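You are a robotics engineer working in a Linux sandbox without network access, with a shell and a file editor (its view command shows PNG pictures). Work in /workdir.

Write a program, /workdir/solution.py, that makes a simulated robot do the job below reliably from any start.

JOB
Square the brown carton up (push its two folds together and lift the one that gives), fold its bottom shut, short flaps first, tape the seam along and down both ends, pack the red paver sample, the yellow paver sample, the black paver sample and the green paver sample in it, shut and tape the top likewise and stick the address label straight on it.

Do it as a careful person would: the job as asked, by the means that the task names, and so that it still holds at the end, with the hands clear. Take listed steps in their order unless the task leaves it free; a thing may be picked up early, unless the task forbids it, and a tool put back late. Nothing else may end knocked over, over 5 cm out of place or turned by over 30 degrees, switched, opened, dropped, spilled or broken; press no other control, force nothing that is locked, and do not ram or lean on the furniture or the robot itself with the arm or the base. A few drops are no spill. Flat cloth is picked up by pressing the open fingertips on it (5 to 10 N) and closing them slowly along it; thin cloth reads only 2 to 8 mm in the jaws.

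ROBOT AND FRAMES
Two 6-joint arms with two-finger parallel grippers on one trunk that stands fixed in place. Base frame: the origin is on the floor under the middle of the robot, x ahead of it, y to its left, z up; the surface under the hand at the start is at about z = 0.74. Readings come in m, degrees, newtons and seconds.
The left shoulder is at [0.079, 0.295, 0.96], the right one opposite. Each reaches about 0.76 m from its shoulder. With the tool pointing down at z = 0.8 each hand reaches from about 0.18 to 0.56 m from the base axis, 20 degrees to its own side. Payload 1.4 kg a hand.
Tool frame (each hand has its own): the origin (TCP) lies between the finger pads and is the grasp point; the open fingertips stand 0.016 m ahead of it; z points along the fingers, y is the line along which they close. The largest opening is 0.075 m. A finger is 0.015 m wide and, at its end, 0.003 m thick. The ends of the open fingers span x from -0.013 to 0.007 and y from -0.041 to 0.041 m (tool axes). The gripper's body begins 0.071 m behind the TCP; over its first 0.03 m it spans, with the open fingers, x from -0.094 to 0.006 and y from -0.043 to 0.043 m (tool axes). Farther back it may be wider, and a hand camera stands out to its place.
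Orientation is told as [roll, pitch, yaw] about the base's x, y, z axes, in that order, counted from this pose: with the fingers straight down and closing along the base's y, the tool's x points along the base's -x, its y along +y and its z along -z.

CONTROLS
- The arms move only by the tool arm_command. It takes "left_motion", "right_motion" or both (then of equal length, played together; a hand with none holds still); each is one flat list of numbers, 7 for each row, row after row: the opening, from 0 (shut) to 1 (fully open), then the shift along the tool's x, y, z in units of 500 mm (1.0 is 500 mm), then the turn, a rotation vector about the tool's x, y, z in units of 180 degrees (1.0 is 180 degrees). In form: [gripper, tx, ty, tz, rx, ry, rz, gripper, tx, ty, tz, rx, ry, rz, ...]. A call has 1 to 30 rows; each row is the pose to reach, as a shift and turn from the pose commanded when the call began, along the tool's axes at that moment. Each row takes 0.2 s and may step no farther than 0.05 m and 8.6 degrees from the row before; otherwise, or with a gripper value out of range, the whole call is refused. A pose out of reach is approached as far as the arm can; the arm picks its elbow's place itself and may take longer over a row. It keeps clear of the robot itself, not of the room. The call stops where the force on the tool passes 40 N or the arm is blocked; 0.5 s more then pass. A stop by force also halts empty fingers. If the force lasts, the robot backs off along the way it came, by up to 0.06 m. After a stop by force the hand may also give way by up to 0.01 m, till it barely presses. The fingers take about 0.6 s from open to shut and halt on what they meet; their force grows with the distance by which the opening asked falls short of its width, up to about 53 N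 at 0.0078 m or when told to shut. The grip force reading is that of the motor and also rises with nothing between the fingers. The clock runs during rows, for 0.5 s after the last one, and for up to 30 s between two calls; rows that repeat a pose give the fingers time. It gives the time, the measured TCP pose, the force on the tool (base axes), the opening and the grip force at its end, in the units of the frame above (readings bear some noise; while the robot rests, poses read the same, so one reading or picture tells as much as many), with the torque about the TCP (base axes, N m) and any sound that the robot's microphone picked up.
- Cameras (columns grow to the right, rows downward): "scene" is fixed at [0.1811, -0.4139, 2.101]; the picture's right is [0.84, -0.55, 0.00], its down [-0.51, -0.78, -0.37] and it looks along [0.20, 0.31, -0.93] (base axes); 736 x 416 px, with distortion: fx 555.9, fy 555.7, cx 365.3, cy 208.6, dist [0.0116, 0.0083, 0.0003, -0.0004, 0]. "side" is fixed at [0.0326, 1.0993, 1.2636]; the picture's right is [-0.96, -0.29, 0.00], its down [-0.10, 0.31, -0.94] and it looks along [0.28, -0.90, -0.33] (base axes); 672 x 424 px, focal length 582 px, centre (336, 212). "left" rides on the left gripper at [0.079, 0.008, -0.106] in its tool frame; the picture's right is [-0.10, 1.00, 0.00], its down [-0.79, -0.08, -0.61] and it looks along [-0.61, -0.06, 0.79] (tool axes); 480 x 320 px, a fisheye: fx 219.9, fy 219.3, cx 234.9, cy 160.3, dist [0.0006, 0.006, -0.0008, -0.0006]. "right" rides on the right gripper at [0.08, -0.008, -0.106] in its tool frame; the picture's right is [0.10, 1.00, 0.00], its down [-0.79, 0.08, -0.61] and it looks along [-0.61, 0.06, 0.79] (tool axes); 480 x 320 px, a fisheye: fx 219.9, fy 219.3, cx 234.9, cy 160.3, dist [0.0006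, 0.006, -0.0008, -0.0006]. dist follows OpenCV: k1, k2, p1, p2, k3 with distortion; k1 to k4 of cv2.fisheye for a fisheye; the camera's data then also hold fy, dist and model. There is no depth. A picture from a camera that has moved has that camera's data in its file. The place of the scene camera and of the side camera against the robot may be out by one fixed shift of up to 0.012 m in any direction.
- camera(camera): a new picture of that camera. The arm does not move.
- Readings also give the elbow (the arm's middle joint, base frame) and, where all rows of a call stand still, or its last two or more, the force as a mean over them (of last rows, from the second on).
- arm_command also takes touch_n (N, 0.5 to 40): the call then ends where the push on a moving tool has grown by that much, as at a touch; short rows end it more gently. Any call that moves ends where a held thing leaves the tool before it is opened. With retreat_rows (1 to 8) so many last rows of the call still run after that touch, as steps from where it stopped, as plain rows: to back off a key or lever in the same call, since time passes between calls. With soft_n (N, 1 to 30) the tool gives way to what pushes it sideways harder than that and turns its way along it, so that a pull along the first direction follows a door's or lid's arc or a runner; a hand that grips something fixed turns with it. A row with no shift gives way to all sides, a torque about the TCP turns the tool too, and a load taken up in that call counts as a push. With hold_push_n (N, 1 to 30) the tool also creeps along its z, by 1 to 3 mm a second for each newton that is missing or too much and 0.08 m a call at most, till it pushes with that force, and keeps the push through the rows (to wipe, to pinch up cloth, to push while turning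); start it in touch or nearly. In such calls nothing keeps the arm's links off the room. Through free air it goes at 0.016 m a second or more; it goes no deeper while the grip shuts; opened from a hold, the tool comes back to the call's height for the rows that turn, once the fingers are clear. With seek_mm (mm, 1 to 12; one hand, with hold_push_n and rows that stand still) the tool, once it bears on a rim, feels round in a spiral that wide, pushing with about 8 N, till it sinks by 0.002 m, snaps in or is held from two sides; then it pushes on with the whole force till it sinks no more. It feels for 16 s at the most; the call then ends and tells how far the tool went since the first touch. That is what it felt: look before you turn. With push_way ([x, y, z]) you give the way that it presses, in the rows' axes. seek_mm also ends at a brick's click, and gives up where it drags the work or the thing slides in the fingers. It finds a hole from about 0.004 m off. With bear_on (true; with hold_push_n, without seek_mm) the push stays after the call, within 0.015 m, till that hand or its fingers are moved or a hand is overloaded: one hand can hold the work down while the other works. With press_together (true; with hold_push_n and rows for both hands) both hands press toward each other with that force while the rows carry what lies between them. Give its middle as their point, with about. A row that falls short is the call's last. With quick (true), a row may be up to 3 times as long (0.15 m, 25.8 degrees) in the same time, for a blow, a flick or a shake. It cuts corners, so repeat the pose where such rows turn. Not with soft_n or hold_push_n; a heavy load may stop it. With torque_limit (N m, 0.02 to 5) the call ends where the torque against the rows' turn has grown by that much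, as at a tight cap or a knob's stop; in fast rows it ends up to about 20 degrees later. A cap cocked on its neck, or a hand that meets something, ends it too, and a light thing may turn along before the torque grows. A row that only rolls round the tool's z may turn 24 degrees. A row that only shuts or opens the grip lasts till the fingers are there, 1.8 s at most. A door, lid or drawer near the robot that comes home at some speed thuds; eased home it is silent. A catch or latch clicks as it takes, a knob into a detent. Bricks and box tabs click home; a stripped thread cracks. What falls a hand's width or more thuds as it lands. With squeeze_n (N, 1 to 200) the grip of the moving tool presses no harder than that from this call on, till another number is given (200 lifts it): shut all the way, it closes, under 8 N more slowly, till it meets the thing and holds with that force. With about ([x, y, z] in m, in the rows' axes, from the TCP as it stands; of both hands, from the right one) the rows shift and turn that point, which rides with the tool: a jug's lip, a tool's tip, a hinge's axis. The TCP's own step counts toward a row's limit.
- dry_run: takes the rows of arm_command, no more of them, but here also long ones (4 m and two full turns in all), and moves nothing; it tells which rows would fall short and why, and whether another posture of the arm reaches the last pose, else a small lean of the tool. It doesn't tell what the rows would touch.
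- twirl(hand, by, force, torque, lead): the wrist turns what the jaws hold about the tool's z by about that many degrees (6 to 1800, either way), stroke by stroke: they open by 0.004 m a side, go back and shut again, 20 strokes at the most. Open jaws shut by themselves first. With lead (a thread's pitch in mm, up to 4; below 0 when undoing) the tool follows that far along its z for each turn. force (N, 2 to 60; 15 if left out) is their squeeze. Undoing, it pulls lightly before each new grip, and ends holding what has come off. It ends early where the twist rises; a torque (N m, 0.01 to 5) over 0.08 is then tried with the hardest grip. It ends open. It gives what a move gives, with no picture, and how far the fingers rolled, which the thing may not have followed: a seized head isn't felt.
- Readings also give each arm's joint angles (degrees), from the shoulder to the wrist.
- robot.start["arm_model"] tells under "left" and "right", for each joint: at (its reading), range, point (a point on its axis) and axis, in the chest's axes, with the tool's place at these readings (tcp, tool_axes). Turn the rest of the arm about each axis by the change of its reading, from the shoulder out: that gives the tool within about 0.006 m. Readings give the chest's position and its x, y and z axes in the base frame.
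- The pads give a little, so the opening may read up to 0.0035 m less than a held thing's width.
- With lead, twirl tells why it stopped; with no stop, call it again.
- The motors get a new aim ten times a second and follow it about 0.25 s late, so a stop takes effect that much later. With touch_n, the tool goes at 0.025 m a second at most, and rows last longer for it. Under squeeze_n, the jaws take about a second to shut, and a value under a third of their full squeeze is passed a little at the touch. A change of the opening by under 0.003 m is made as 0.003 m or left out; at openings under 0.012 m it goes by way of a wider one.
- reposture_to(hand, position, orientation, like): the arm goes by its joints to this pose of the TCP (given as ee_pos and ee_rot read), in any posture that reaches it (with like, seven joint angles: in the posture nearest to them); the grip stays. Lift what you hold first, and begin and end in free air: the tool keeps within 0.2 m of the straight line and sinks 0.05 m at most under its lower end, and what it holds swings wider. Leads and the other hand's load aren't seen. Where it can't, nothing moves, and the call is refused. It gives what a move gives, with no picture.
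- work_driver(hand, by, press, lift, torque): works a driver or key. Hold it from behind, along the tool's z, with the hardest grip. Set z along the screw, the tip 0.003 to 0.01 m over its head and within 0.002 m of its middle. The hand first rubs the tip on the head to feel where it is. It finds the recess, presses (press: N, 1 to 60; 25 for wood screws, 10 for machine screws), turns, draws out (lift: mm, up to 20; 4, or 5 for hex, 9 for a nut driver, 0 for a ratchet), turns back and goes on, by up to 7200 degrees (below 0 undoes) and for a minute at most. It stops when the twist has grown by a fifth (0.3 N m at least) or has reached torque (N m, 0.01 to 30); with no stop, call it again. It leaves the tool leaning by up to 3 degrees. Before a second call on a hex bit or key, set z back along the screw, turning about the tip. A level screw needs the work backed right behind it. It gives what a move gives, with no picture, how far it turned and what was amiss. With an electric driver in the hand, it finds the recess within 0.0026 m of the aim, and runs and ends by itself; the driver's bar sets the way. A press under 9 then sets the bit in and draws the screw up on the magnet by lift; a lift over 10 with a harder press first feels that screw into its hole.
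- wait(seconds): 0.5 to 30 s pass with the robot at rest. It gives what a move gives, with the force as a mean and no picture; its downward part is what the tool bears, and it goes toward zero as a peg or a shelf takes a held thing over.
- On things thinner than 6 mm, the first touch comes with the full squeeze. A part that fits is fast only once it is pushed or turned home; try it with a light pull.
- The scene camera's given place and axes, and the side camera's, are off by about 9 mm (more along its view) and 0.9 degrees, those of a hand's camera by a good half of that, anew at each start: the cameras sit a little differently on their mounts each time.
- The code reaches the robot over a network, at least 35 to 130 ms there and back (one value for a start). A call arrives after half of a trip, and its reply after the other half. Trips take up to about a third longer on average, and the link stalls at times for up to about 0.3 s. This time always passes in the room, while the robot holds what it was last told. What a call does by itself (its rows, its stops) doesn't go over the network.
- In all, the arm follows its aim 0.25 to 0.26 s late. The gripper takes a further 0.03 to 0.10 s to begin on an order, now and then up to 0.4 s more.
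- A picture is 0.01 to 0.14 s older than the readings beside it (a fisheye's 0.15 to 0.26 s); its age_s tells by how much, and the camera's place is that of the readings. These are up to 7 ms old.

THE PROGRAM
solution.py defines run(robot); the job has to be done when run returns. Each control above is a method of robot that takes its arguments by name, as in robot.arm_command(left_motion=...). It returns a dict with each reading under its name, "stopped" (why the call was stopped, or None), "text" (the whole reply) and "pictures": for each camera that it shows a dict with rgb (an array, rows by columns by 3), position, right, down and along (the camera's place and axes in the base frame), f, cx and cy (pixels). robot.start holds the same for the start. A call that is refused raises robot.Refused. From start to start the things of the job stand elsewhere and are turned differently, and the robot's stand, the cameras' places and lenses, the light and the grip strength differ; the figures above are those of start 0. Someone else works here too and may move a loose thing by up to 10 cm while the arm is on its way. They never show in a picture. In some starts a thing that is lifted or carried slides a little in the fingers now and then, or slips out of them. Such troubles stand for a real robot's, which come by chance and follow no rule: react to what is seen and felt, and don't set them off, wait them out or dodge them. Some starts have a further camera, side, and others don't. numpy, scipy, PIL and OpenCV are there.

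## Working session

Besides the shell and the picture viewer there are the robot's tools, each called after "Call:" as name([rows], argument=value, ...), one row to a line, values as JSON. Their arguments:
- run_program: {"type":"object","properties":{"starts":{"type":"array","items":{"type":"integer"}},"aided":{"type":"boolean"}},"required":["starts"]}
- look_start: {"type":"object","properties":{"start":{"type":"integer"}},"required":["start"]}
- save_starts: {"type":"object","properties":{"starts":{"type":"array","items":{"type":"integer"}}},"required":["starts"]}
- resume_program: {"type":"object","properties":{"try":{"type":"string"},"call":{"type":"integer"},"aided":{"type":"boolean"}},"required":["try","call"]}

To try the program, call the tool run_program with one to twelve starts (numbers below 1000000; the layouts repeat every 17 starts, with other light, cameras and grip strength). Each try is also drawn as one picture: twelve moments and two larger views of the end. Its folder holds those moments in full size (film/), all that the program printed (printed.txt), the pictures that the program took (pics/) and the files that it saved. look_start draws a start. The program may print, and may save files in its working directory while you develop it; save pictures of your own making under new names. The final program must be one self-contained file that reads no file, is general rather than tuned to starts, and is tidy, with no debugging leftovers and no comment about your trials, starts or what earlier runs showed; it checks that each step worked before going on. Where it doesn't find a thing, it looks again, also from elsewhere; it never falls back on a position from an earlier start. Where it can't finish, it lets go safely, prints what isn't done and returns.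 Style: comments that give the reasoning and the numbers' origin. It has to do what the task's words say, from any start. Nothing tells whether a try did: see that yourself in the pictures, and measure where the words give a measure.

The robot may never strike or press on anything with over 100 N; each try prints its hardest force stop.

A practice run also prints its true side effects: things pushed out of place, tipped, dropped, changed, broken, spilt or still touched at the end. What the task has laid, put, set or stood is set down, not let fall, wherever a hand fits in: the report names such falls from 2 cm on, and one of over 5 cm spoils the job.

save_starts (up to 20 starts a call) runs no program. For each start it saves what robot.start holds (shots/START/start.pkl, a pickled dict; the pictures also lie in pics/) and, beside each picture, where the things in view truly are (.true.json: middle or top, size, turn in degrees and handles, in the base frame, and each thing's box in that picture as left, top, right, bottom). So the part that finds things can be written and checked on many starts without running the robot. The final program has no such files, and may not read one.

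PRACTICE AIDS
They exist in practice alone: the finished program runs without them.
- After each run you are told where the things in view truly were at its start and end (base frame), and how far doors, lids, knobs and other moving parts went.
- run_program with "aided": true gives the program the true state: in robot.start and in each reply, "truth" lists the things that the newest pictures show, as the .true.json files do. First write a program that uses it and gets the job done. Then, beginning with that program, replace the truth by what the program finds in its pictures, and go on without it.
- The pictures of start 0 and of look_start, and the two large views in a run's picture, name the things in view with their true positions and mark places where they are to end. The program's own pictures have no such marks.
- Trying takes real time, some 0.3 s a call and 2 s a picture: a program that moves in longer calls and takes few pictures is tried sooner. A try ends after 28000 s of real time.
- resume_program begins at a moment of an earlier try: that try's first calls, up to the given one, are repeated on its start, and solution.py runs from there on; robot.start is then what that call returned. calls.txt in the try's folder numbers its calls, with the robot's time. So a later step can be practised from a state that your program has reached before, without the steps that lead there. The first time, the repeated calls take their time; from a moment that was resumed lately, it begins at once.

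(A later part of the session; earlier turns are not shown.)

```bash
cd /workdir; cat solution.py; wc -l dev/*.py; cat dev/harness.py
```

```text
import sys; sys.path.insert(0, '/workdir/dev')
import harness
run = harness.make(last=6, snaps={'fold_near_flap': ('scene',), 'tape': ('scene',)}, ends=('scene', 'side'))
    11 dev/an_base.py
    17 dev/an_body.py
    23 dev/an_c.py
    13 dev/an_cal2.py
    30 dev/an_col.py
    12 dev/an_f.py
    10 dev/an_flap.py
    36 dev/an_g.py
    21 dev/an_guard.py
    21 dev/an_guard2.py
    20 dev/an_gun.py
    47 dev/an_j.py
    43 dev/an_k.py
    16 dev/an_kp.py
    32 dev/an_lay.py
    12 dev/an_lay2.py
    30 dev/an_m.py
     7 dev/an_m2.py
    11 dev/an_o.py
    10 dev/an_ortho.py
    23 dev/an_p.py
    15 dev/an_r.py
    13 dev/an_tab.py
    16 dev/an_tape.py
    10 dev/an_tape2.py
    22 dev/an_turn.py
    17 dev/an_turn2.py
    20 dev/an_turn3.py
    25 dev/an_x.py
    32 dev/calib.py
     3 dev/calposes.py
    81 dev/cam.py
   366 dev/core.py
    20 dev/d_black.py
    13 dev/d_black2.py
    23 dev/d_brace.py
    11 dev/d_fork.py
    15 dev/d_gun.py
    15 dev/d_gun2.py
    19 dev/d_gun3.py
    15 dev/d_near.py
    11 dev/d_pack.py
     7 dev/d_plat.py
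    10 dev/d_pop.py
    10 dev/d_room.py
    17 dev/d_scan.py
    11 dev/d_slide.py
    33 dev/d_steady.py
    88 dev/dbg.py
    44 dev/design.py
    84 dev/dry.py
    72 dev/e1.py
     8 dev/ed.py
    47 dev/fake.py
    28 dev/flaps.py
    84 dev/harness.py
   966 dev/job.py
   680 dev/job_v0.py
   740 dev/job_v1.py
   899 dev/job_v2.py
   941 dev/job_v3.py
   153 dev/kin.py
    21 dev/lay_draw.py
    86 dev/lib0.py
    20 dev/mont.py
    92 dev/plan.py
    43 dev/rec.py
   111 dev/reg.py
    41 dev/replay.py
    28 dev/s2.py
    18 dev/s3.py
     9 dev/s4.py
    24 dev/s5.py
    28 dev/s6.py
     8 dev/s7.py
     9 dev/s8.py
    33 dev/search.py
   186 dev/see.py
   181 dev/see_v1.py
    47 dev/shape.py
    19 dev/show.py
    29 dev/t_see.py
    48 dev/t_top.py
    32 dev/x_stand.py
    29 dev/xh.py
  7271 total
"""Practice harness: logs, extra pictures, checkpoints."""
import sys, glob, os
os.environ.setdefault('OMP_NUM_THREADS', '1')
sys.path.insert(0, '/workdir/dev')
import job, core, see
from job import *
from dbg import *
from xh import body
cv2.setNumThreads(1)
HELP = ('look', 'travel', 'park', 'release', 'lay', 'look', 'views', 'carrying', '<lambda>', '<listcomp>')
def where():
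    f = sys._getframe(1)
    while f and (not f.f_code.co_filename.endswith('job.py') or f.f_code.co_name in HELP): f = f.f_back
    return f'{f.f_code.co_name}:{f.f_lineno}' if f else '?'
def xyz(T): return '(%.3f %.3f %.0f)' % (*T.p[:2], yaw_of(T))
def true_pose(name, near):
    T = S['truth'] or []
    key = dict(label='address label', carton='brown carton', gun='red tape gun').get(name, 'paver sample')
    c = [t for t in T if t['name'] == key]
    if not c: return None
    t = min(c, key=lambda t: np.linalg.norm(np.array(t['centre'][:2]) - near.p[:2]))
    P = on_table(*t['centre'][:2], t['yaw'] + 90 * (name not in ('gun', 'carton')))
    return (P.along(0.1415, -0.051, 0) if name == 'gun' else P), t.get('tilt'), t['centre'][2]
J = dict(snaps={}, job=None)
_move, _spot, _box, _fit = Rig.move, Job.spot_in, Job.see_box, job.fit
def move(rig, paths, *a, **kw):
    j, w = J['job'], where(); heard = len(rig.heard)
    try: stop = _move(rig, paths, *a, **kw)
    except Failed as e: say(w, 'EXC', e); raise
    B = j.box or Pose()
    txt = [f"{a.side[0]} e{(B.R.T @ (a.at.p - a.goal.p) * 1000).round().astype(int)} F{(B.R.T @ a.force).round().astype(int)} w{a.width * 1000:.1f}" for a in rig.arms if a in paths or np.abs(getattr(a.goal, 'bears', (0 * Z,))[0]).max() > 0]
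    if not w.startswith('survey'): say(w, *txt, 'STOP ' + stop[:90] if stop else '', rig.heard[heard:][:60])
    for key, cams in J['snaps'].items():
        if w.startswith(key): look(j, w.replace(':', ''), *cams)
    return stop
def look(j, tag, *cams):
    cams = [c for c in cams or ('side',) if c != 'side' or 'side' in J['cams']] or ['scene']
    snap(j.rig, tag, *cams)
    b = body()
    say('  snap', tag, b and xyz(b)[:-1] + ' z%.0f)' % (1000 * thing('brown carton left wall')['centre'][2]), angles())
def spot_in(j, pictures, name):
    ok = _spot(j, pictures, name)
    t = name in j.at and true_pose(name, j.at[name])
    say('  SEE', name, ok, name in j.at and xyz(j.at[name]), t and ('err', ((j.at[name].p - t[0].p)[:2] * 1000).round().astype(int), round(wrap(yaw_of(j.at[name]) - yaw_of(t[0]), 180)), 'tilt', t[1]), 'share %.2f' % J['share'])
    return ok
def fit_(pictures, kind, shape, guess, extra=(), **kw):
    r = _fit(pictures, kind, shape, guess, extra, **kw); J['share'] = r[2]
    if extra:
        b = body(); c = thing('brown carton')
        say('  FIT', where(), 'guess', xyz(guess), 'got', xyz(r[0]), np.round(r[1]), 'share %.2f' % r[2], 'true', b and xyz(b), c and (c['centre'], c['yaw'], c['tilt']), 'wall', wall()[0], angles())
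    return r
Rig.move, Job.spot_in, job.fit = move, spot_in, fit_
def plan_of(j):
    out = []
    for name, step in j.steps():
        out += [(name + ' short', j.fold_short_flaps), (name + ' long', j.fold_long_flaps)] if step == j.shut else [(name, step)]
    return out
def make(last=99, snaps={}, hook=None, ends=('scene', 'side')):
    @guarded
    def run(robot):
        J['snaps'], first = snaps, 0
        if robot.start.get('time_s', 0) > 0:
            key = np.r_[robot.start['time_s'], robot.start['left_ee_pos'], robot.start['right_ee_pos']]
            found = min(glob.glob('/workdir/runs/*/ck_*.key'), key=lambda f: np.abs(np.loadtxt(f) - key).max())
            run_, name = found.split('/')[-2], found.split('/')[-1][3:-4]
            j = restore(run_, name, robot); first = int(name); J['cams'] = j.cams; say('resumed', found, np.abs(np.loadtxt(found) - key).max())
        else:
            j = S['obj'] = Job(robot); j.cams = J['cams'] = list(robot.start['pictures'])
        J['job'] = j
        for a in j.rig.arms: a.unsure = getattr(a, 'unsure', False)
        for k, v in vars(Job(robot)).items(): vars(j).setdefault(k, v)
        if hook: hook(j)
        for i, (name, step) in list(enumerate(plan_of(j)))[first:last + 1]:
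            say('=== STEP', i, name)
            try: step()
            except Exception as e:
                print('FAILED', i, name, [f'{f.name}:{f.lineno}' for f in traceback.extract_tb(e.__traceback__) if f.filename.endswith('job.py')], repr(e)[:120])
                say(traceback.format_exc()[-500:]); look(j, 'fail', 'scene', 'side', 'left', 'right'); checkpoint('crash', j)
                return
            if i: look(j, 'end%02d' % i, *ends)
            r = j.rig.call('wait', seconds=0.5)
            checkpoint('%02d' % (i + 1), j); np.savetxt('ck_%02d.key' % (i + 1), np.r_[r['time_s'], r['left_ee_pos'], r['right_ee_pos']])
        print('done to', i)
    return run
```

```bash
cd /workdir/dev; sed -n 1,330p job.py
```

```text
from see import *
from itertools import product

PAVERS = ('red', 'yellow', 'black', 'green')
# Colour, shape and the turns at which to search for each loose thing.
THINGS = {'label': ('white', LABEL, range(-64, 65, 8)), 'carton': ('card', FLAT, range(-150, 30, 5)), 'gun': ('red', GUN, range(-60, 100, 6)),
          **{name: (name, PAVER, range(0, 180, 12)) for name in PAVERS}}
LOOKOUTS = [vec(j, 0, 100, 76, 90, 0) for j in (-10, 30, -40)]
BOTTOM, TOP = 0.171, 0.098
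ALL_UP = dict.fromkeys(SIDES, 0)
TIP_END = brick((-0.0105, 0.0045), (-0.003, 0.003), (0.016,)) - TIP

ROLLER = Pose((0, 0, 0.029))
GRIPS_A = [ROLLER @ Pose((-0.21, 0.033, -0.004), aim(0, dip)) for dip in (85, 75, 65, 55)]
GRIP_B = ROLLER @ Pose((-0.178, 0.033, -0.004), rot(Y, -20) @ rot(Z, 180) @ DOWN)
GUN_UP = np.column_stack([-Z, X, -Y])


def block(T, x, y, z):
    low, high = np.transpose([x, y, z])
    return T @ Pose((low + high) / 2), (high - low) / 2


def outline(x, y):
    """A rectangle on the table as small balls."""
    return np.array([(a, b, 0.004, 0.0) for a in np.linspace(*x, 13) for b in np.linspace(*y, 9)])


def gap_to(balls, blocks):
    return min(from_block(balls, T, half).min() for T, half in blocks)


def best(options, score):
    scores = [score(o) for o in options]
    return options[int(np.argmax(scores))], max(scores)


def heading(arm, point):
    d = point - arm.kin.base
    return np.degrees(np.arctan2(d[1], d[0]))


def slid(P, spot, shift):
    """Where a paver ends that is dragged by a spot of it; its friction acts at a mean radius of 0.0235 m."""
    for _ in range(5):
        r = P.R @ spot
        P = P.turned(Z, np.degrees(np.cross(r, shift / 5)[2] / (0.0235 ** 2 + r @ r)), P @ spot).shifted(shift / 5)
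    return P


def fold_poses(F):
    """Hands at the two folds of the flat carton F, as functions of the way out from the fold, the height and the pushes inward and down."""
    def left(out, up=0.001, f=0, down=0):
        return pushing(F @ tip_at((-0.114 - out, 0, up), aim(0, 52, -90)), F.R @ vec(f, 0, -down), TIP)

    def right(out, up=0.003, f=0, down=0):
        return pushing(F @ tip_at((0.265 + out, 0, up), aim(90, 68)), F.R @ vec(-f, 0, -down), TIP)
    return left, right


def vee(F, corner, f=0, out=0.0, up=0.0):
    """Open jaws astride the carton's upper right edge, the tube being opened to that corner angle."""
    R, a = rot(Y, 18) @ aim(90, 68), np.radians(corner)
    edge = vec(0.113 + 0.15 * np.cos(a) + out, 0, 0.008 + 0.15 * np.sin(a) + up)
    finger = min((R @ vec(-0.003, y, 0.015) for y in (-0.031, 0.031)), key=lambda p: p[0])
    return pushing(F @ Pose(edge - 0.06 * X - finger, R), F.R @ vec(-1.5 * (f > 0), 0, -f), TIP)


def tipping(start, end, tilt, pitch, bend=None, lift=0.0):
    """Hand on the upper bottom flap while the tube goes over from lying at start to standing at end."""
    a = np.radians(tilt)
    middle = start.toward(end, tilt / 90).shifted(0, 0, 0.077 * np.cos(a) + 0.123 * np.sin(a) + lift)
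    flap = rot(X, -(pitch - tilt if bend is None else bend)) @ vec(0, -0.055, 0)
    return middle @ Pose(rot(X, -tilt) @ (vec(-0.035, -0.048, 0.075) + flap), rot(X, -pitch) @ rot(Z, -50) @ aim(90, 0, 90))


TIPPING = ((15, 42, 0), (30, 55, 0.005), (45, 66, 0.01), (60, 77, 0.01), (75, 88, 0.015), (90, 97, 0.025), (90, 90, 0.006))


def on_edge(arm, F, spot, style, out=0.0):
    """Shut fingertips on the table at an edge of the flat carton; spot is (point, inward), style is aim() counted from the arm's heading."""
    p, n = F @ spot[0], F.R @ spot[1]
    R = aim(heading(arm, p) + style[0], *style[1:])
    end = TIP_END @ R.T
    return tip_at(p - n * ((end @ n).max() + out) - Z * end[:, 2].min(), R)


def course(way, i, point):
    """The direction in which a point moves at the i-th of a list of poses."""
    i = max(i, 1)
    return unit(way[i] @ point - way[i - 1] @ point + 1e-6)


def above(T, share=1.0):
    """Up from a grip, and a little back along the fingers."""
    return T.along(0, 0, -0.045 * share).shifted(0, 0, 0.025 * share)


def in_box(B, side, y, z, tilt, dip):
    return B @ Pose((0.058, side * y, z), rot(X, side * tilt) @ aim(0, dip))


class Job:
    def __init__(self, robot):
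        self.rig = Rig(robot)
        self.at, self.green, self.held, self.holding_down = {}, {}, {}, None
        self.box, self.H, self.bulk, self.gun_home = None, BOTTOM, None, None

    # ---- Seeing ----

    def balls(self):
        return np.concatenate([np.c_[C[0], r] for C, r in (body_balls(a, a.q + a.bend(a.q) - a.offset) for a in self.rig.arms)])

    def look(self, *arms):
        return [prepare(self.rig.look(c), self.green[c], self.balls()) for c in ('scene', *(a.side for a in arms))]

    def views(self, arms, name):
        """Pictures from where the hands are, and then, for as long as more are wanted, from elsewhere."""
        yield self.look(*arms)
        for q in LOOKOUTS:
            for arm in self.rig.arms[name == 'gun':]:
                if arm not in self.held and arm is not self.holding_down:
                    self.travel(arm, arm.pose_of(q))
                    yield self.look(arm)
                    self.park(arm)

    def spot_in(self, pictures, name):
        kind, parts, turns = THINGS[name]
        double = {'black': 'label', 'red': 'gun'}.get(name)     # the feeder and the gun have the colours of two pavers
        skip = self.blocks_of(double) if double in self.at else ()
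        before = self.at.get(name)

        def allowed(xy):
            on_top = (xy[..., 0] > self.edge - 0.03) & (xy[..., 0] < self.wall + 0.05) & (xy[..., 1] < 0.4)
            return on_top & (np.linalg.norm(xy - before.p[:2], axis=-1) < 0.2) if before else on_top

        def fitted(guess):
            middle = guess @ parts[0].mean(0)
            facing = sorted(pictures, key=lambda p: p.fisheye * np.linalg.norm(p.pose.inv() @ middle - 0.2 * Z))[:3]
            return fit(facing, kind, lambda: parts, guess)
        fits = [fitted(before)] if before else []
        if not fits or fits[0].share < 0.88:
            fits.append(fitted(search(pictures, kind, parts, turns, allowed, skip)))
        found = max(fits, key=lambda f: f.area)
        sure = found.share > (0.55 if before and before.gap(found.pose)[0] < 0.015 else 0.7)      # glare may take the colour out of one face
        if sure:
            self.at[name] = found.pose
        return sure

    def find(self, name, *arms):
        """Look where a loose thing lies now; true if that is about where it was thought to be."""
        before = self.at.get(name)
        for i, pictures in enumerate(self.views(arms, name)):
            if self.spot_in(pictures, name):
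                return i == 0 and before is not None and (np.array(before.gap(self.at[name])) < (0.02, 12)).all()
        raise Failed('cannot find the %s' % name)

    def see_box(self, flaps, *arms, corner=None):
        """Bring the standing box's pose up to date; flaps tells the angles of those that are not shut."""
        extra = [(flaps.get('far', 0), 4), (corner or 90, 8 if corner else 0.1)]

        def shape(far, angle):
            return standing(self.H, {**flaps, 'far': far} if flaps else {}, angle)
        T, (_, angle), share, _ = fit(self.look(*arms), 'card', shape, self.box, extra)
        if share < 0.85:
            raise Failed('the carton is not standing where it should')
        moved, self.box = self.box.gap(T)[0], T
        return angle if corner else moved

    # ---- Moving about ----

    def blocks_of(self, name):
        T = self.at[name]
        if name == 'label':     # the feeder, and the label that stands out of it
            return [block(T, (-0.036, 0.088), (-0.061, 0.061), (0, 0.075)), block(T, (-0.057, 0), (-0.038, 0.038), (0.07, 0.077))]
        if name == 'gun':
            return [block(T, (-0.16, -0.05), (0.005, 0.115), (0, 0.058)), block(T, (-0.295, 0.012), (-0.012, 0.046), (0, 0.05))]
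        points = THINGS[name][1][0]
        return [block(T, *np.transpose([points.min(0), points.max(0)]))]

    def blocks(self, *skip):
        out = [block(Pose(), (self.wall, self.wall + 0.3), (-0.9, 0.6), (0, TABLE + 0.2))]
        out += [b for name in self.at if name not in skip for b in self.blocks_of(name)]
        return out + ([block(self.box, *self.bulk)] if self.box and 'box' not in skip else [])

    def travel(self, arm, T, *then, v=0.1, skip=()):
        for _ in range(3):
            arm.bias = np.zeros(6)
            if not travel(self.rig, arm, T, self.blocks(*skip), *then, v=v):
                return
            self.rig.go(arm, arm.goal.along(0, 0, -0.025).shifted(0, 0, 0.025), v=0.1)
        raise Failed('the %s hand runs into something' % arm.side)

    def place_hands(self, left, right):
        L, R = self.rig.arms
        if apart(L, L.joints_for(left), R, R.q) < 0.02:
            self.park(R)
        self.travel(L, left)
        self.travel(R, right)

    def park(self, arm):
        if arm.goal.gap(arm.pose_of(PARK))[0] > 0.02:
            self.travel(arm, arm.pose_of(PARK))

    def box_size(self, height):
        self.bulk = ((-LONG - 0.003, LONG + 0.003), (-WIDE - 0.003, WIDE + 0.003), (0, height))

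    # ---- Taking stock ----

    def survey(self):
        rig = self.rig
        rig.park()
        for a in rig.arms:
            rig.resync(a)
        taken = [(rig.look('scene'), 'scene', self.balls())]
        for i in range(9):
            rig.move({a: a.swing(a.pose_of(vec(*SURVEY[a.side][i]))) for a in rig.arms})
            taken += [(rig.look(a.side), a.side, self.balls()) for a in rig.arms]
        rig.park()
        shots = {c: [p for p, camera, _ in taken if camera == c] for c in ('scene', 'left', 'right')}
        if calibrate(rig, shots['scene'][0], {a: shots[a.side] for a in rig.arms}) < 3:
            raise Failed('the hand cameras cannot be matched with the scene camera')
        self.green = {c: table_green(pictures) for c, pictures in shots.items()}
        pictures = [prepare(p, self.green[camera], balls) for p, camera, balls in taken]
        self.edge, self.wall = table_limits(pictures[0])
        for name in THINGS:
            if not self.spot_in([pictures[0]] + (shots['right'] if name == 'gun' else []), name):
                self.find(name)

    def choose_places(self):
        """Where the box is to stand, and where the flat carton is to lie to be opened."""
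        fixed = self.blocks('carton', 'gun', *PAVERS)
        body = outline((-LONG, LONG), (-WIDE, WIDE)) + (0, 0, 0.07, 0)

        def standing_near(x, y):
            spots = [on_table(x + dx, y + dy, -55) for dx in np.arange(-0.01, 0.021, 0.005) for dy in np.arange(-0.03, 0.011, 0.01)]
            return best(spots, lambda B: min(gap_to(placed(B, body), fixed) / 0.06, (B.p[0] - self.edge - 0.075) / 0.025, 1) - 3 * np.linalg.norm(B.p[:2] - (x, y)))[0]
        self.spot, self.upright_spot = standing_near(0.405, -0.145), standing_near(0.41, -0.115)
        spots = [on_table(x, y, yaw) for x in np.arange(0.33, 0.48, 0.02) for y in np.arange(-0.21, -0.06, 0.02) for yaw in (-90, -80, -70, -60)]
        self.flat_spot = best(spots, lambda F: self.opening_room(F, fixed) - 1.5 * F.gap(self.at['carton'])[0] - abs(yaw_of(F) + 78) / 150)[0]

    def opening_room(self, F, blocks):
        """How easily (1 at best) the flat carton is opened and stood up where it lies at F."""
        L, R = self.rig.arms
        leaning = outline((-0.19, 0.26), (-0.124, 0.124)) + (0, 0, 0.07, 0)      # bent over, the tube leans 0.08 m beyond its left fold
        room = min(gap_to(placed(F, leaning), blocks) / 0.02, ((F @ (0.26 * X))[0] - self.edge) / 0.08, ((F @ (-0.11 * X))[0] - self.edge) / 0.05)
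        if room < 0.2:
            return room - 9
        left, right = fold_poses(F)
        lifting = [tipping(F, self.spot, *pose) for pose in ((0, 30, 0), (0, 30), (45, 66))]
        return min(room, ease(L, [left(0.025), left(0)] + lifting, blocks), ease(R, [right(0), vee(F, 40), vee(F, 148)], blocks))

    def carton_ways(self):
        """Poses of the flat carton from where it lies to its spot: sliding first, turning first or both at once, the roomiest way first."""
        middle = Pose((0.075, 0, 0))
        a, b = self.at['carton'] @ middle, self.flat_spot @ middle
        fixed, sheet = self.blocks('carton', 'gun', *PAVERS), outline((-0.11, 0.26), (-0.124, 0.124))
        vias = [a.toward(b, 0.5), Pose(b.p, a.R), Pose(a.p, b.R), Pose(b.p - 0.03 * X, a.R)]
        ways = [[T @ middle.inv() for T in [a] + through(a, (via, b), 0.1, 30)] for via in vias]
        return sorted(ways, key=lambda way: sum(max(0.015 - gap_to(placed(F, sheet), fixed), 0) for F in way[1:]) + 1e-4 * len(way))

    # ---- Picking and placing ----

    def take(self, arm, name, choose):
        """Pick a thing up; choose() gives the grip in the thing's frame and the opening. Returns the grip."""
        rig = self.rig
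        widths, mass, middle, balls = (((0.022,), 0.4, vec(-0.12, 0.045, 0.029), placed(ROLLER, GUN_BALLS)) if name == 'gun' else
                                       ((0.045, 0.035), 0.27, 0.0175 * Z, np.array([(x, 0, 0.0175, 0.03) for x in (-0.02, 0.02)])))
        for _ in range(5):
            grip, arm.opening, easy = choose()
            if easy < 0.1:
                raise Upset('the %s hand has no room to take the %s' % (arm.side, name))
            self.travel(arm, above(self.at[name] @ grip))
            if not self.find(name, arm):
                continue
            T = self.at[name] @ grip
            rig.go(arm, above(T, 0.75), v=0.1)
            rig.trim(arm)
            if arm.at.p[2] - arm.goal.p[2] < 0.012:
                rig.go(arm, T, v=0.08)
            if arm.at.p[2] - T.p[2] < 0.012:
                rig.trim(arm)
                rig.grip(arm, 0, rows=4)
                if min(abs(arm.width - w) for w in widths) < 0.004:
                    arm.load, arm.carried, arm.bias = (mass, grip.inv() @ middle), placed(grip.inv(), balls), np.zeros(6)
                    self.held[arm] = name, grip
                    self.came_from = self.at.pop(name)
                    rig.go(arm, T.shifted(0, 0, 0.012), above(T), v=0.1)
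                    return grip
            rig.grip(arm, 1.0)
            rig.go(arm, above(T, 1.2), v=0.1)
            self.find(name, arm)
        raise Failed('cannot get hold of the %s' % name)

    def release(self, arm, opening):
        name, grip = self.held.pop(arm)
        T = arm.goal @ grip.inv()
        self.at[name] = on_table(*T.p[:2], yaw_of(T))
        arm.load, arm.carried, arm.bias = (0.0, 0 * Z), np.zeros((0, 4)), np.zeros(6)
        self.rig.grip(arm, opening, rows=4)

    def put(self, arm, place):
        name, grip = self.held[arm]
        T = place @ grip
        self.travel(arm, above(T))
        self.rig.trim(arm)
        self.rig.go(arm, T.shifted(0, 0, 0.012), T.shifted(0, 0, -0.002), v=0.06)
        self.release(arm, 0.7 if name == 'gun' else 0.85)
        self.rig.go(arm, above(T, 1.1), v=0.12)
        self.find(name, arm)

    def carrying(self, action, *args):
        """Do something that carries a thing; where that slips out of the fingers, look for it and begin anew."""
        for _ in range(3):
            try:
                return action(*args)
            except Upset:
                for arm, (name, _) in list(self.held.items()):
                    self.release(arm, 0.85)
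                    self.park(arm)
                    self.find(name)
        return action(*args)

    def paver_grip(self, arm, name, dips, P=None):
        """The easiest grip across a paver, its opening and how easy it is."""
        P, blocks, before = P or self.at[name], self.blocks(name), arm.opening

        def easy(option):
            azimuth, dip, arm.opening = option
            T = P @ Pose((0, 0, 0.0255), aim(azimuth, dip))
```

```bash
cd /workdir/dev; sed -n 330,660p job.py
```

```text
            T = P @ Pose((0, 0, 0.0255), aim(azimuth, dip))
            return ease(arm, [T, above(T)], blocks, 12, 0.008) - dip / 500 + arm.opening / 2 - 0.45
        (azimuth, dip, opening), score = best([(a, d, o) for a in (0, 180) for d in dips for o in (0.9, 0.76)], easy)
        arm.opening = before
        return Pose((0, 0, 0.0255), aim(azimuth, dip)), opening, score

    def nudge(self, name):
        """Push or pull a paver that no hand can grip, with shut fingertips, to where one can."""
        P, arms = self.at[name], self.rig.arms
        blocks, solid = self.blocks(name), self.blocks(name, 'carton')
        foot = outline((-0.0375, 0.0375), (-0.0225, 0.0225))
        spots = [(vec(s * 0.0375, 0, 0), -s * X) for s in (-1, 1)] + [(vec(x, s * 0.0225, 0), -s * Y) for s in (-1, 1) for x in (-0.027, 0, 0.027)]
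        pushes = [(spot, P.R @ rot(Z, slant) @ inward) for spot, inward in spots for slant in (-25, 0, 25)]

        def worth(push):
            end = slid(P, push[0], 0.05 * push[1])
            grip = max(self.paver_grip(a, name, (46, 60, 80), end)[2] for a in arms)
            room = min(gap_to(placed(end, foot), solid), end.p[0] - self.edge - 0.04, 0.36 - end.p[1], 0.01)
            return np.clip(grip, -1, 0.7) + 60 * room - 3 * min(np.linalg.norm(end.p - a.kin.base) for a in arms)

        def poses(arm, dip, roll, swing):
            touch = P @ spot + 0.028 * Z
            T = tip_at(touch - 0.02 * way, aim(heading(arm, touch) + swing, dip, roll))
            return [T.shifted(0, 0, 0.035), pushing(T, -6 * Z, TIP), pushing(T.shifted(0.062 * way), 4 * way - 6 * Z, TIP), T.shifted(0.055 * way + 0.04 * Z)]
        for arm in arms:
            arm.opening = 0
        styles = [(arm, dip, roll, swing) for arm in arms for dip in (28, 34, 40, 46, 55, 70) for roll in (90, -90) for swing in (0, -35, 35)]
        for spot, way in sorted(pushes, key=worth, reverse=True):
            (arm, *style), score = best(styles, lambda o: min(ease(o[0], poses(*o), blocks, 12, 0.008), 0.8) + o[1] / 200 - abs(o[3]) / 300)
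            if score > 0.6:
                break
        else:
            raise Failed('no hand can reach the %s paver' % name)
        self.park(self.rig.other(arm))
        first, *rest = poses(arm, *style)
        self.travel(arm, first, *rest, v=0.05)
        self.at[name] = slid(P, spot, 0.05 * way)
        self.park(arm)
        self.find(name)
        if 'carton' in self.at:
            self.find('carton')

    def move_paver(self, name, keep_out):
        """Put a paver where it is out of the way and easy for the left hand; the right one fetches what the left cannot."""
        L, R = self.rig.arms
        dips = (46, 52, 60, 70, 80, 90)
        for _ in range(4):
            arm = best([L, R], lambda a: self.paver_grip(a, name, dips)[2] + 0.3 * (a is L))[0]
            if self.paver_grip(arm, name, dips)[2] > 0.2:
                break
            self.nudge(name)
        self.park(self.rig.other(arm))
        scene = self.look()[0]
        other = scene.free * (1 - likeness(scene, 'table')) * (1 - likeness(scene, THINGS[name][0]))
        others = self.blocks(name)
        grip = self.take(arm, name, lambda: self.paver_grip(arm, name, dips))
        foot = outline((-0.0375, 0.0375), (-0.0225, 0.0225))

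        def fits(P):
            balls = placed(P, foot)
            room = min(gap_to(balls, others) / 0.035, (balls[:, 0].min() - self.edge) / 0.015, 1)
            if room < 0.3:
                return room - 9
            bare = 1 - 4 * scene.sample(other, placed(P, foot * (1.5, 2, 0, 1))[None, :, :3]).mean() - max(P.p[1] - 0.32, 0) * 20
            aside = min(between(balls, keep_out) / 0.02, 1) if len(keep_out) else 1
            reach = min(ease(arm, [P @ grip, above(P @ grip, 1.1)], others, 12, 0.008), max(ease(L, [P @ Pose(grip.p, aim(azimuth, 55))], others, 12, 0.008) for azimuth in (0, 180)))
            return min(room, bare, reach) + 0.5 * aside - np.linalg.norm(P.p[:2] - (0.4, 0.25))
        carried, opening, arm.carried, arm.opening = arm.carried, arm.opening, np.zeros((0, 4)), 0.85
        heading = yaw_of(Pose(R=grip.R @ DOWN))
        place = best([on_table(x, y, yaw - heading) for x in np.arange(0.24, 0.61, 0.02) for y in np.arange(0.0, 0.39, 0.02) for yaw in (-35, 0, 35)], fits)[0]
        arm.carried, arm.opening = carried, opening
        self.put(arm, place)
        if arm is R:
            self.park(R)

    def make_room(self):
        """Clear the pavers off the carton's way, and lay the gun aside, turned as the grip for taping needs it."""
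        L, R = self.rig.arms
        self.choose_places()
        way = self.carton_ways()[0]
        # The sheet itself, the left hand's place at the fold, and the box with its drift.
        keep_out = np.concatenate([placed(F, np.r_[outline((-0.11, 0.26), (-0.124, 0.124)) + (0, 0, 0, 0.012), [(-0.15, 0, 0, 0.04)]]) for F in way]
                                  + [placed(self.flat_spot, np.array([(-0.17, y, 0, 0.04) for y in (-0.07, 0, 0.07)])), *(placed(B, outline((-LONG, LONG), (-WIDE, WIDE)) + (0, 0, 0, 0.04)) for B in (self.spot, self.upright_spot))])
        for _ in range(7):
            behind = [n for n in PAVERS if self.at[n].p[1] < 0.06]      # there the box would bar the left hand's way
            name, depth = best(PAVERS, lambda n: -gap_to(keep_out, self.blocks_of(n)) + 0.3 * (n in behind))
            if depth < 0:
                break
            self.carrying(self.move_paver, name, keep_out)
        self.park(L)
        # The right hand works at the right fold and beside the box.
        keep_out = np.concatenate([keep_out, placed(self.flat_spot, np.array([(0.3, 0, 0, 0.04)]))] + [placed(F, np.array([(0.27, 0, 0, 0.03)])) for F in way])
        wall, gun = self.blocks(*self.at), placed(ROLLER, GUN_BALLS)

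        def handy(G):
            balls = placed(G, gun)
            room = min(between(balls, keep_out) / 0.03, gap_to(balls, wall) / 0.03, (balls[:, 0].min() - self.edge + 0.05) / 0.03, (balls[:, 1].min() + 0.74) / 0.03, 1)
            return room - 9 if room < 0 else min(room, ease(R, [G @ GRIP_B, above(G @ GRIP_B, 1.1)], wall, 12), self.gun_grip(G)[1]) - abs(G.p[1] + 0.45) / 10
        self.gun_spot = best([on_table(x, y, yaw) @ Pose((0.178, -0.033, 0)) for x in np.arange(0.26, 0.48, 0.03) for y in np.arange(-0.68, -0.5, 0.025) for yaw in (25, 40, 55)], handy)[0]
        self.carrying(self.move_gun, self.gun_spot)

    def gun_grip(self, *places):
        """The steepest grip from behind that the right hand manages at all these places of the gun, and how easy it is."""
        return best(GRIPS_A, lambda g: ease(self.rig.right, [T for G in places for T in (G @ g, above(G @ g, 1.1))], [], 12) - g.R[2, 2] / 10)

    def move_gun(self, place):
        self.take(self.rig.right, 'gun', lambda: (self.gun_grip(self.at['gun'], place)[0], 0.7, 1))
        self.gun_home = self.gun_home or self.came_from
        self.put(self.rig.right, place)

    # ---- Squaring ----

    def edge_grips(self, way, need):
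        """For each hand a spot on the flat carton's edge and a style of the hand; and how many poses of the way they can follow."""
        arms, blocks = self.rig.arms, self.blocks('carton')
        pairs = ([((vec(-0.11, y, 0), X), (vec(0.26, y, 0), -X)) for y in (0, -0.07, 0.07)]
                 + [((vec(x, s * 0.124, 0), -s * Y), (vec(x, -s * 0.124, 0), s * Y)) for x in (0.075, 0.0, 0.15) for s in (1, -1)])
        styles = [(a, d, r) for d in (36, 43, 50, 60) for a in (0, -20, 20, -40, 40, -60, 60) for r in (-90, 90, -45, 45)]

        def stride(arm, spot, style):
            """How many poses of the way the hand can follow, plus how easily."""
            worst = 1
            for i, F in enumerate(way):
                T, inward = on_edge(arm, F, spot, style), F.R @ spot[1]
                now = min(worst, 1 + 4 * T.R[:, 0] @ inward, (T.p[0] - self.edge) / 0.02)      # the tip's back corner is too slick to hold
                body = placed(T, hand_balls(0))
                now = min(now, ((body[:, 2] - body[:, 3])[body[:, 3] >= 0.01].min() - TABLE - 0.008) / 0.012)
                if now > need:
                    now = min(now, ease(arm, [T, T.shifted(-0.018 * inward), T.shifted(0.055 * Z - 0.018 * inward)], blocks, 14, 0.012))
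                if now > need:       # a finger that is stiff against the table digs in when it leads, and rides up when it trails
                    climb = arm.give(T)[2]
                    now = min(now, 1.3 - max(abs(climb @ inward), climb @ course(way, i, spot[0])) / climb[2], climb[2] / 0.004)
                if now <= need:
                    return i + 0.9 * worst * (i > 0)
                worst = now
            return len(way) + 0.9 * worst

        def joint_stride(spots, two):
            Q = [np.array([a.joints_for(on_edge(a, F, spot, style)) for F in way[:int(min(o[0] for o in two))]]).reshape(-1, 6) for a, spot, (_, style) in zip(arms, spots, two)]
            close = np.nonzero(apart(arms[0], Q[0], arms[1], Q[1]) < 0.06 * need)[0]
            return close[0] if len(close) else min(o[0] for o in two)
        reach = -1
        for spots in pairs:
            options = [sorted(((stride(a, spot, s), s) for s in styles), reverse=True)[:10] for a, spot in zip(arms, spots)]
            two, score = best(list(product(*options)), lambda two: joint_stride(spots, two))
            if score > reach + 0.1:
                plan, reach = [(spot, o[1]) for spot, o in zip(spots, two)], score
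            if reach > len(way) + 0.7:
                break
        return plan, int(reach)

    def slide_carton(self):
        """Carry the flat carton to its spot between two fingertips, at the folds or, where those are out of reach, at the flaps' edges."""
        rig, arms = self.rig, self.rig.arms
        for a in arms:
            a.opening = 0
        down = 2.0
        for attempt in range(10):
            self.find('carton')
            room = self.opening_room(self.at['carton'], self.blocks('carton'))
            d, turn = self.at['carton'].gap(self.flat_spot)
            if d < 0.012 and turn < 4 or d < 0.06 and turn < 15 and room > 0.7 - 0.07 * attempt:
                return
            for need, way in product((0.5, 0.25), self.carton_ways()):
                plan, reach = self.edge_grips(way, need)
                if reach >= min(3, len(way)):
                    break
            else:
                if room > 0.2:
                    return
                raise Failed('the hands cannot reach two edges of the flat carton')
            way = way[:reach]

            def hands(i, out=0.0, up=0.0, squeeze=0.0, down=0.0, drag=0.0):
                return [pushing(on_edge(a, way[i], spot, style, out).shifted(0, 0, up), squeeze * way[i].R @ spot[1] - down * Z + drag * course(way, i, spot[0]), TIP)
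                        for a, (spot, style) in zip(arms, plan)]
            self.place_hands(*hands(0, 0.018, 0.05))
            if not self.find('carton', *arms) or self.at['carton'].gap(way[0])[0] > 0.008:
                continue
            carry = [hands(i, squeeze=4, down=down, drag=2) for i in range(reach)]
            # Pressed on the table too hard, a fingertip digs in; too lightly, it rides over the carton's edge.
            if rig.both(hands(0, 0.018, 0.006), hands(0, 0.016, 0, 1, down), hands(0, squeeze=4, down=down), *carry, v=0.06, w=15):
                down -= 0.8
            else:
                down += 0.6 * (max(a.at.p[2] - a.goal.p[2] for a in arms) > 0.009)
                rig.both(hands(reach - 1, down=2), hands(reach - 1, 0.014, 0.004), v=0.06)
            rig.both([a.goal.shifted(0, 0, 0.05) for a in arms], v=0.1)
            self.at['carton'] = way[-1]
        raise Failed('cannot slide the flat carton into reach')

    def see_tube(self, F, corner, *arms):
        """Pose and corner angle of the carton that lies on its front wall, whether it is open as thought or has fallen flat."""
        pictures = self.look(*arms)
        flat = search(pictures, 'card', FLAT, yaw_of(F) + np.arange(-25, 26, 5), lambda xy: np.linalg.norm(xy - F.p[:2], axis=-1) < 0.2)
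        fits = [fit(pictures, 'card', lying, T, [(angle, 15)]) for T, angle in ((F, corner), (F, 32), (flat, 2))]
        found = max(fits, key=lambda f: f.area)
        if found.share < 0.8:
            raise Failed('the carton is not lying where it should')
        return found.pose, found.values[0]

    def pop(self, force):
        """Push the flat carton's folds together and lift the right one."""
        rig, (L, R) = self.rig, self.rig.arms
        for _ in range(4):
            self.slide_carton()
            left, right = fold_poses(self.at['carton'])
            self.place_hands(left(0.02, 0.06), right(0.02, 0.06))
            if self.find('carton', L, R):
                break
        F = self.at['carton']
        left, right = fold_poses(F)

        def arc(corner, f=0):
            a = np.radians(corner)
            return right(-0.15 * (1 - np.cos(a)), 0.15 * np.sin(a) - 0.002, f)
        # The robot calls an arm blocked that is 0.145 m behind its command, which limits what the soft right arm can push.
        force = min(force, 0.15 / np.linalg.norm(R.give(right(0)) @ F.R[:, 0]))
        # The left tip has to meet the lower layer, so it is pressed on the table, and it pushes less than the right one, lest it ride up.
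        rig.both((left(0.02, 0.004), right(0.02, 0.006)), (left(0.012, down=4), right(0.012, down=2)), (left(0, f=2, down=6), right(0, down=2)),
                 (left(0, f=3, down=10), right(0, f=4, down=2)), v=0.05)
        if not rig.both((left(0, f=6, down=11), right(0, 0.018, 8)), *[(left(0, f=0.85 * force, down=13), right(0, up, force)) for up in (0.018, 0.034)], v=0.04):
            rig.both(*[(left(0, f=0.8 * f, down=4 + 0.4 * f), arc(a, f)) for a, f in ((15, 15), (20, 9), (30, 5), (50, 3), (70, 2), (90, 2))], v=0.05)
            rig.go(R, arc(70), arc(50), arc(35), v=0.1)
        rig.go(R, R.goal.shifted(F.R @ vec(0.03, 0, 0.03)), R.goal.shifted(F.R @ vec(0.03, 0, 0.08)), v=0.1)
        return self.see_tube(F, 32, R)

    def bend_over(self, F, corner):
        """Bend the tube well past square: a crease keeps about half of its deepest bend."""
        rig, (L, R) = self.rig, self.rig.arms
        left = fold_poses(F)[0]
        self.box, self.bulk = F, ((-0.115, 0.115 + 0.15 * np.cos(np.radians(corner))), (-0.124, 0.124), (0, 0.005 + 0.15 * np.sin(np.radians(corner))))
        self.at.pop('carton', None)
        L.opening, R.opening = 0, 0.8
        if L.goal.gap(left(0))[0] > 0.02:
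            self.travel(L, left(0.035, 0.03), left(0.015, 0.004), left(0, f=2, down=4))
        self.travel(R, vee(F, corner, 0, 0.02, 0.05))
        # Past square, the right hand's weight holds the tube on the table, and the left hand has to make way.
        rig.go(R, vee(F, corner, 0, 0.02, 0.004), *[vee(F, a, up=0.002) for a in np.linspace(corner, 88, 6)], vee(F, 93, 6), vee(F, 99, 10), v=0.08)
        rig.go(L, left(0.004, 0.003), left(0.04, 0.006), left(0.156, 0.17))
        rig.go(R, vee(F, 104, 7), *[vee(F, a, 3) for a in np.linspace(110, 148, 5)], v=0.07)
        rig.go(R, *[vee(F, a, 1) for a in (135, 120, 105)], vee(F, 92, up=0.003), vee(F, 88, 0, 0.02, 0.05), v=0.08)
        self.bulk = ((-0.115, 0.17), (-0.124, 0.124), (0, 0.155))
        self.park(R)
        return self.see_tube(F, 80, L)

    def square_up(self):
        F, corner = self.at['carton'], 0
        for attempt in range(7):
            if corner < 15:
                self.box, self.at['carton'] = None, F
                F, corner = self.pop(min(24 + 2 * attempt, 30))
            if corner < 15:
                self.rig.go(self.rig.left, self.rig.left.goal.along(0, 0, -0.025), self.rig.left.goal.along(0, 0, -0.025).shifted(0, 0, 0.04), v=0.1)
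                continue
            F, corner = self.bend_over(F, corner)
            if corner > 62:
                self.box, self.corner = F, corner
                return
        raise Failed('the carton does not stay open')

    def stand_up(self):
        """Take the upper bottom flap and tip the tube over onto its top flaps, so that the bottom is up."""
        rig, L = self.rig, self.rig.left
        for _ in range(3):
            corner = self.corner
            start = self.box.along(0.075 * np.cos(np.radians(corner)), 0, 0)
            # The near wall stays put when the short flap squares the tube, so that is what goes to the spot.
            end = self.spot.along(0.045 - WIDE * np.cos(np.radians(corner)), -0.008, 0)
            T = tipping(start, end, 0, 30, 0, 0.008)
            L.opening = 0.8
            self.travel(L, T.along(0, 0, -0.06), T)
            L.opening = 0.3
            rig.go(L, tipping(start, end, 0, 30, 18), v=0.05)
            L.opening = 0
            rig.go(L, tipping(start, end, 0, 30), v=0.03)
            if L.width > 0.0015:
                break
            rig.grip(L, 0.8)
            rig.go(L, T.along(0, 0, -0.08))
            self.box, self.corner = self.see_tube(self.box, corner, L)
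        else:
            raise Failed('cannot get hold of the bottom flap')
        rig.go(L, *[tipping(start, end, tilt, pitch, lift=lift) for tilt, pitch, lift in TIPPING], v=0.1)
        rig.grip(L, 0.4)
        rig.go(L, L.goal.along(0, 0, -0.03).shifted(0, 0, 0.05))
        self.box, self.corner = end.along(WIDE * (np.cos(np.radians(corner)) - 0.3), 0, 0), 72
        self.box_size(BOTTOM + FLAP)

    # ---- Shutting ----

    def on_box(self, T, force=0 * Z, point=TIP):
        return pushing(self.box @ T, self.box.R @ np.asarray(force, float), point)

    def at_flap(self, side, angle, radius, across, R, f=0, off=0.004, brace=0 * Z):
        T, inward = on_flap(side, angle, self.H, radius, across, R, off)
        return self.on_box(T, f * inward + brace)

    def over_right_wall(self, angle=103, radius=0.042, f=6, off=0.004):
        """One finger of the right hand on the right flap, the other outside the wall, where it can brace the light box."""
        T, inward = on_flap('right', angle, self.H, radius, 0.033, aim(120, 56, 22), off)
        return self.on_box(T.along(0, -0.0375 * self.rig.right.opening, 0), f * inward)

    def pinch_flap(self, side, look):
        """The left hand takes a standing long flap near its left end; look() brings the box's pose up to date."""
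        rig, L = self.rig, self.rig.left
        for _ in range(3):
            look()
            L.opening = 0.7
            self.travel(L, self.on_box(pinch(side, 0, self.H, 0.11)), self.on_box(pinch(side, 0, self.H)), skip=('box',))
            rig.grip(L, 0)
            if L.width > 0.0015:
                return
            rig.grip(L, 0.7)
            rig.go(L, self.on_box(pinch(side, 0, self.H, 0.12)))
        raise Failed('the left hand misses the %s flap' % side)

    def fold_right_flap(self):
        """The left hand holds the near flap. The right flap, going in between the long ones, squares the tube."""
        rig, (L, R), H, F, hold = self.rig, self.rig.arms, self.H, self.at_flap, self.over_right_wall

        def look():
            corner = np.radians(self.see_box({**ALL_UP, 'far': -5 * (H == BOTTOM)}, L, corner=self.corner if H == BOTTOM else 88))
            self.box = self.box.along(-WIDE * np.cos(corner), WIDE * (1 - np.sin(corner)), 0)
        L.opening = 0.7
        self.travel(L, self.on_box(pinch('near', 0, H, 0.12)))
        self.pinch_flap('near', look)
        # Pushed close to the near wall, the flap bends before the tube shears too far.
        push, R.opening = aim(120, 60, 25), 0
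        for more in (0, 1, 2):
            y = -0.05 + 0.009 * more      # the skewed flap shoves the tip toward the near flap's edge, where it may catch
            self.travel(R, F('right', 0, 0.058, y, push, off=0.04), F('right', 0, 0.058, y, push, off=0.022), v=0.06)
```

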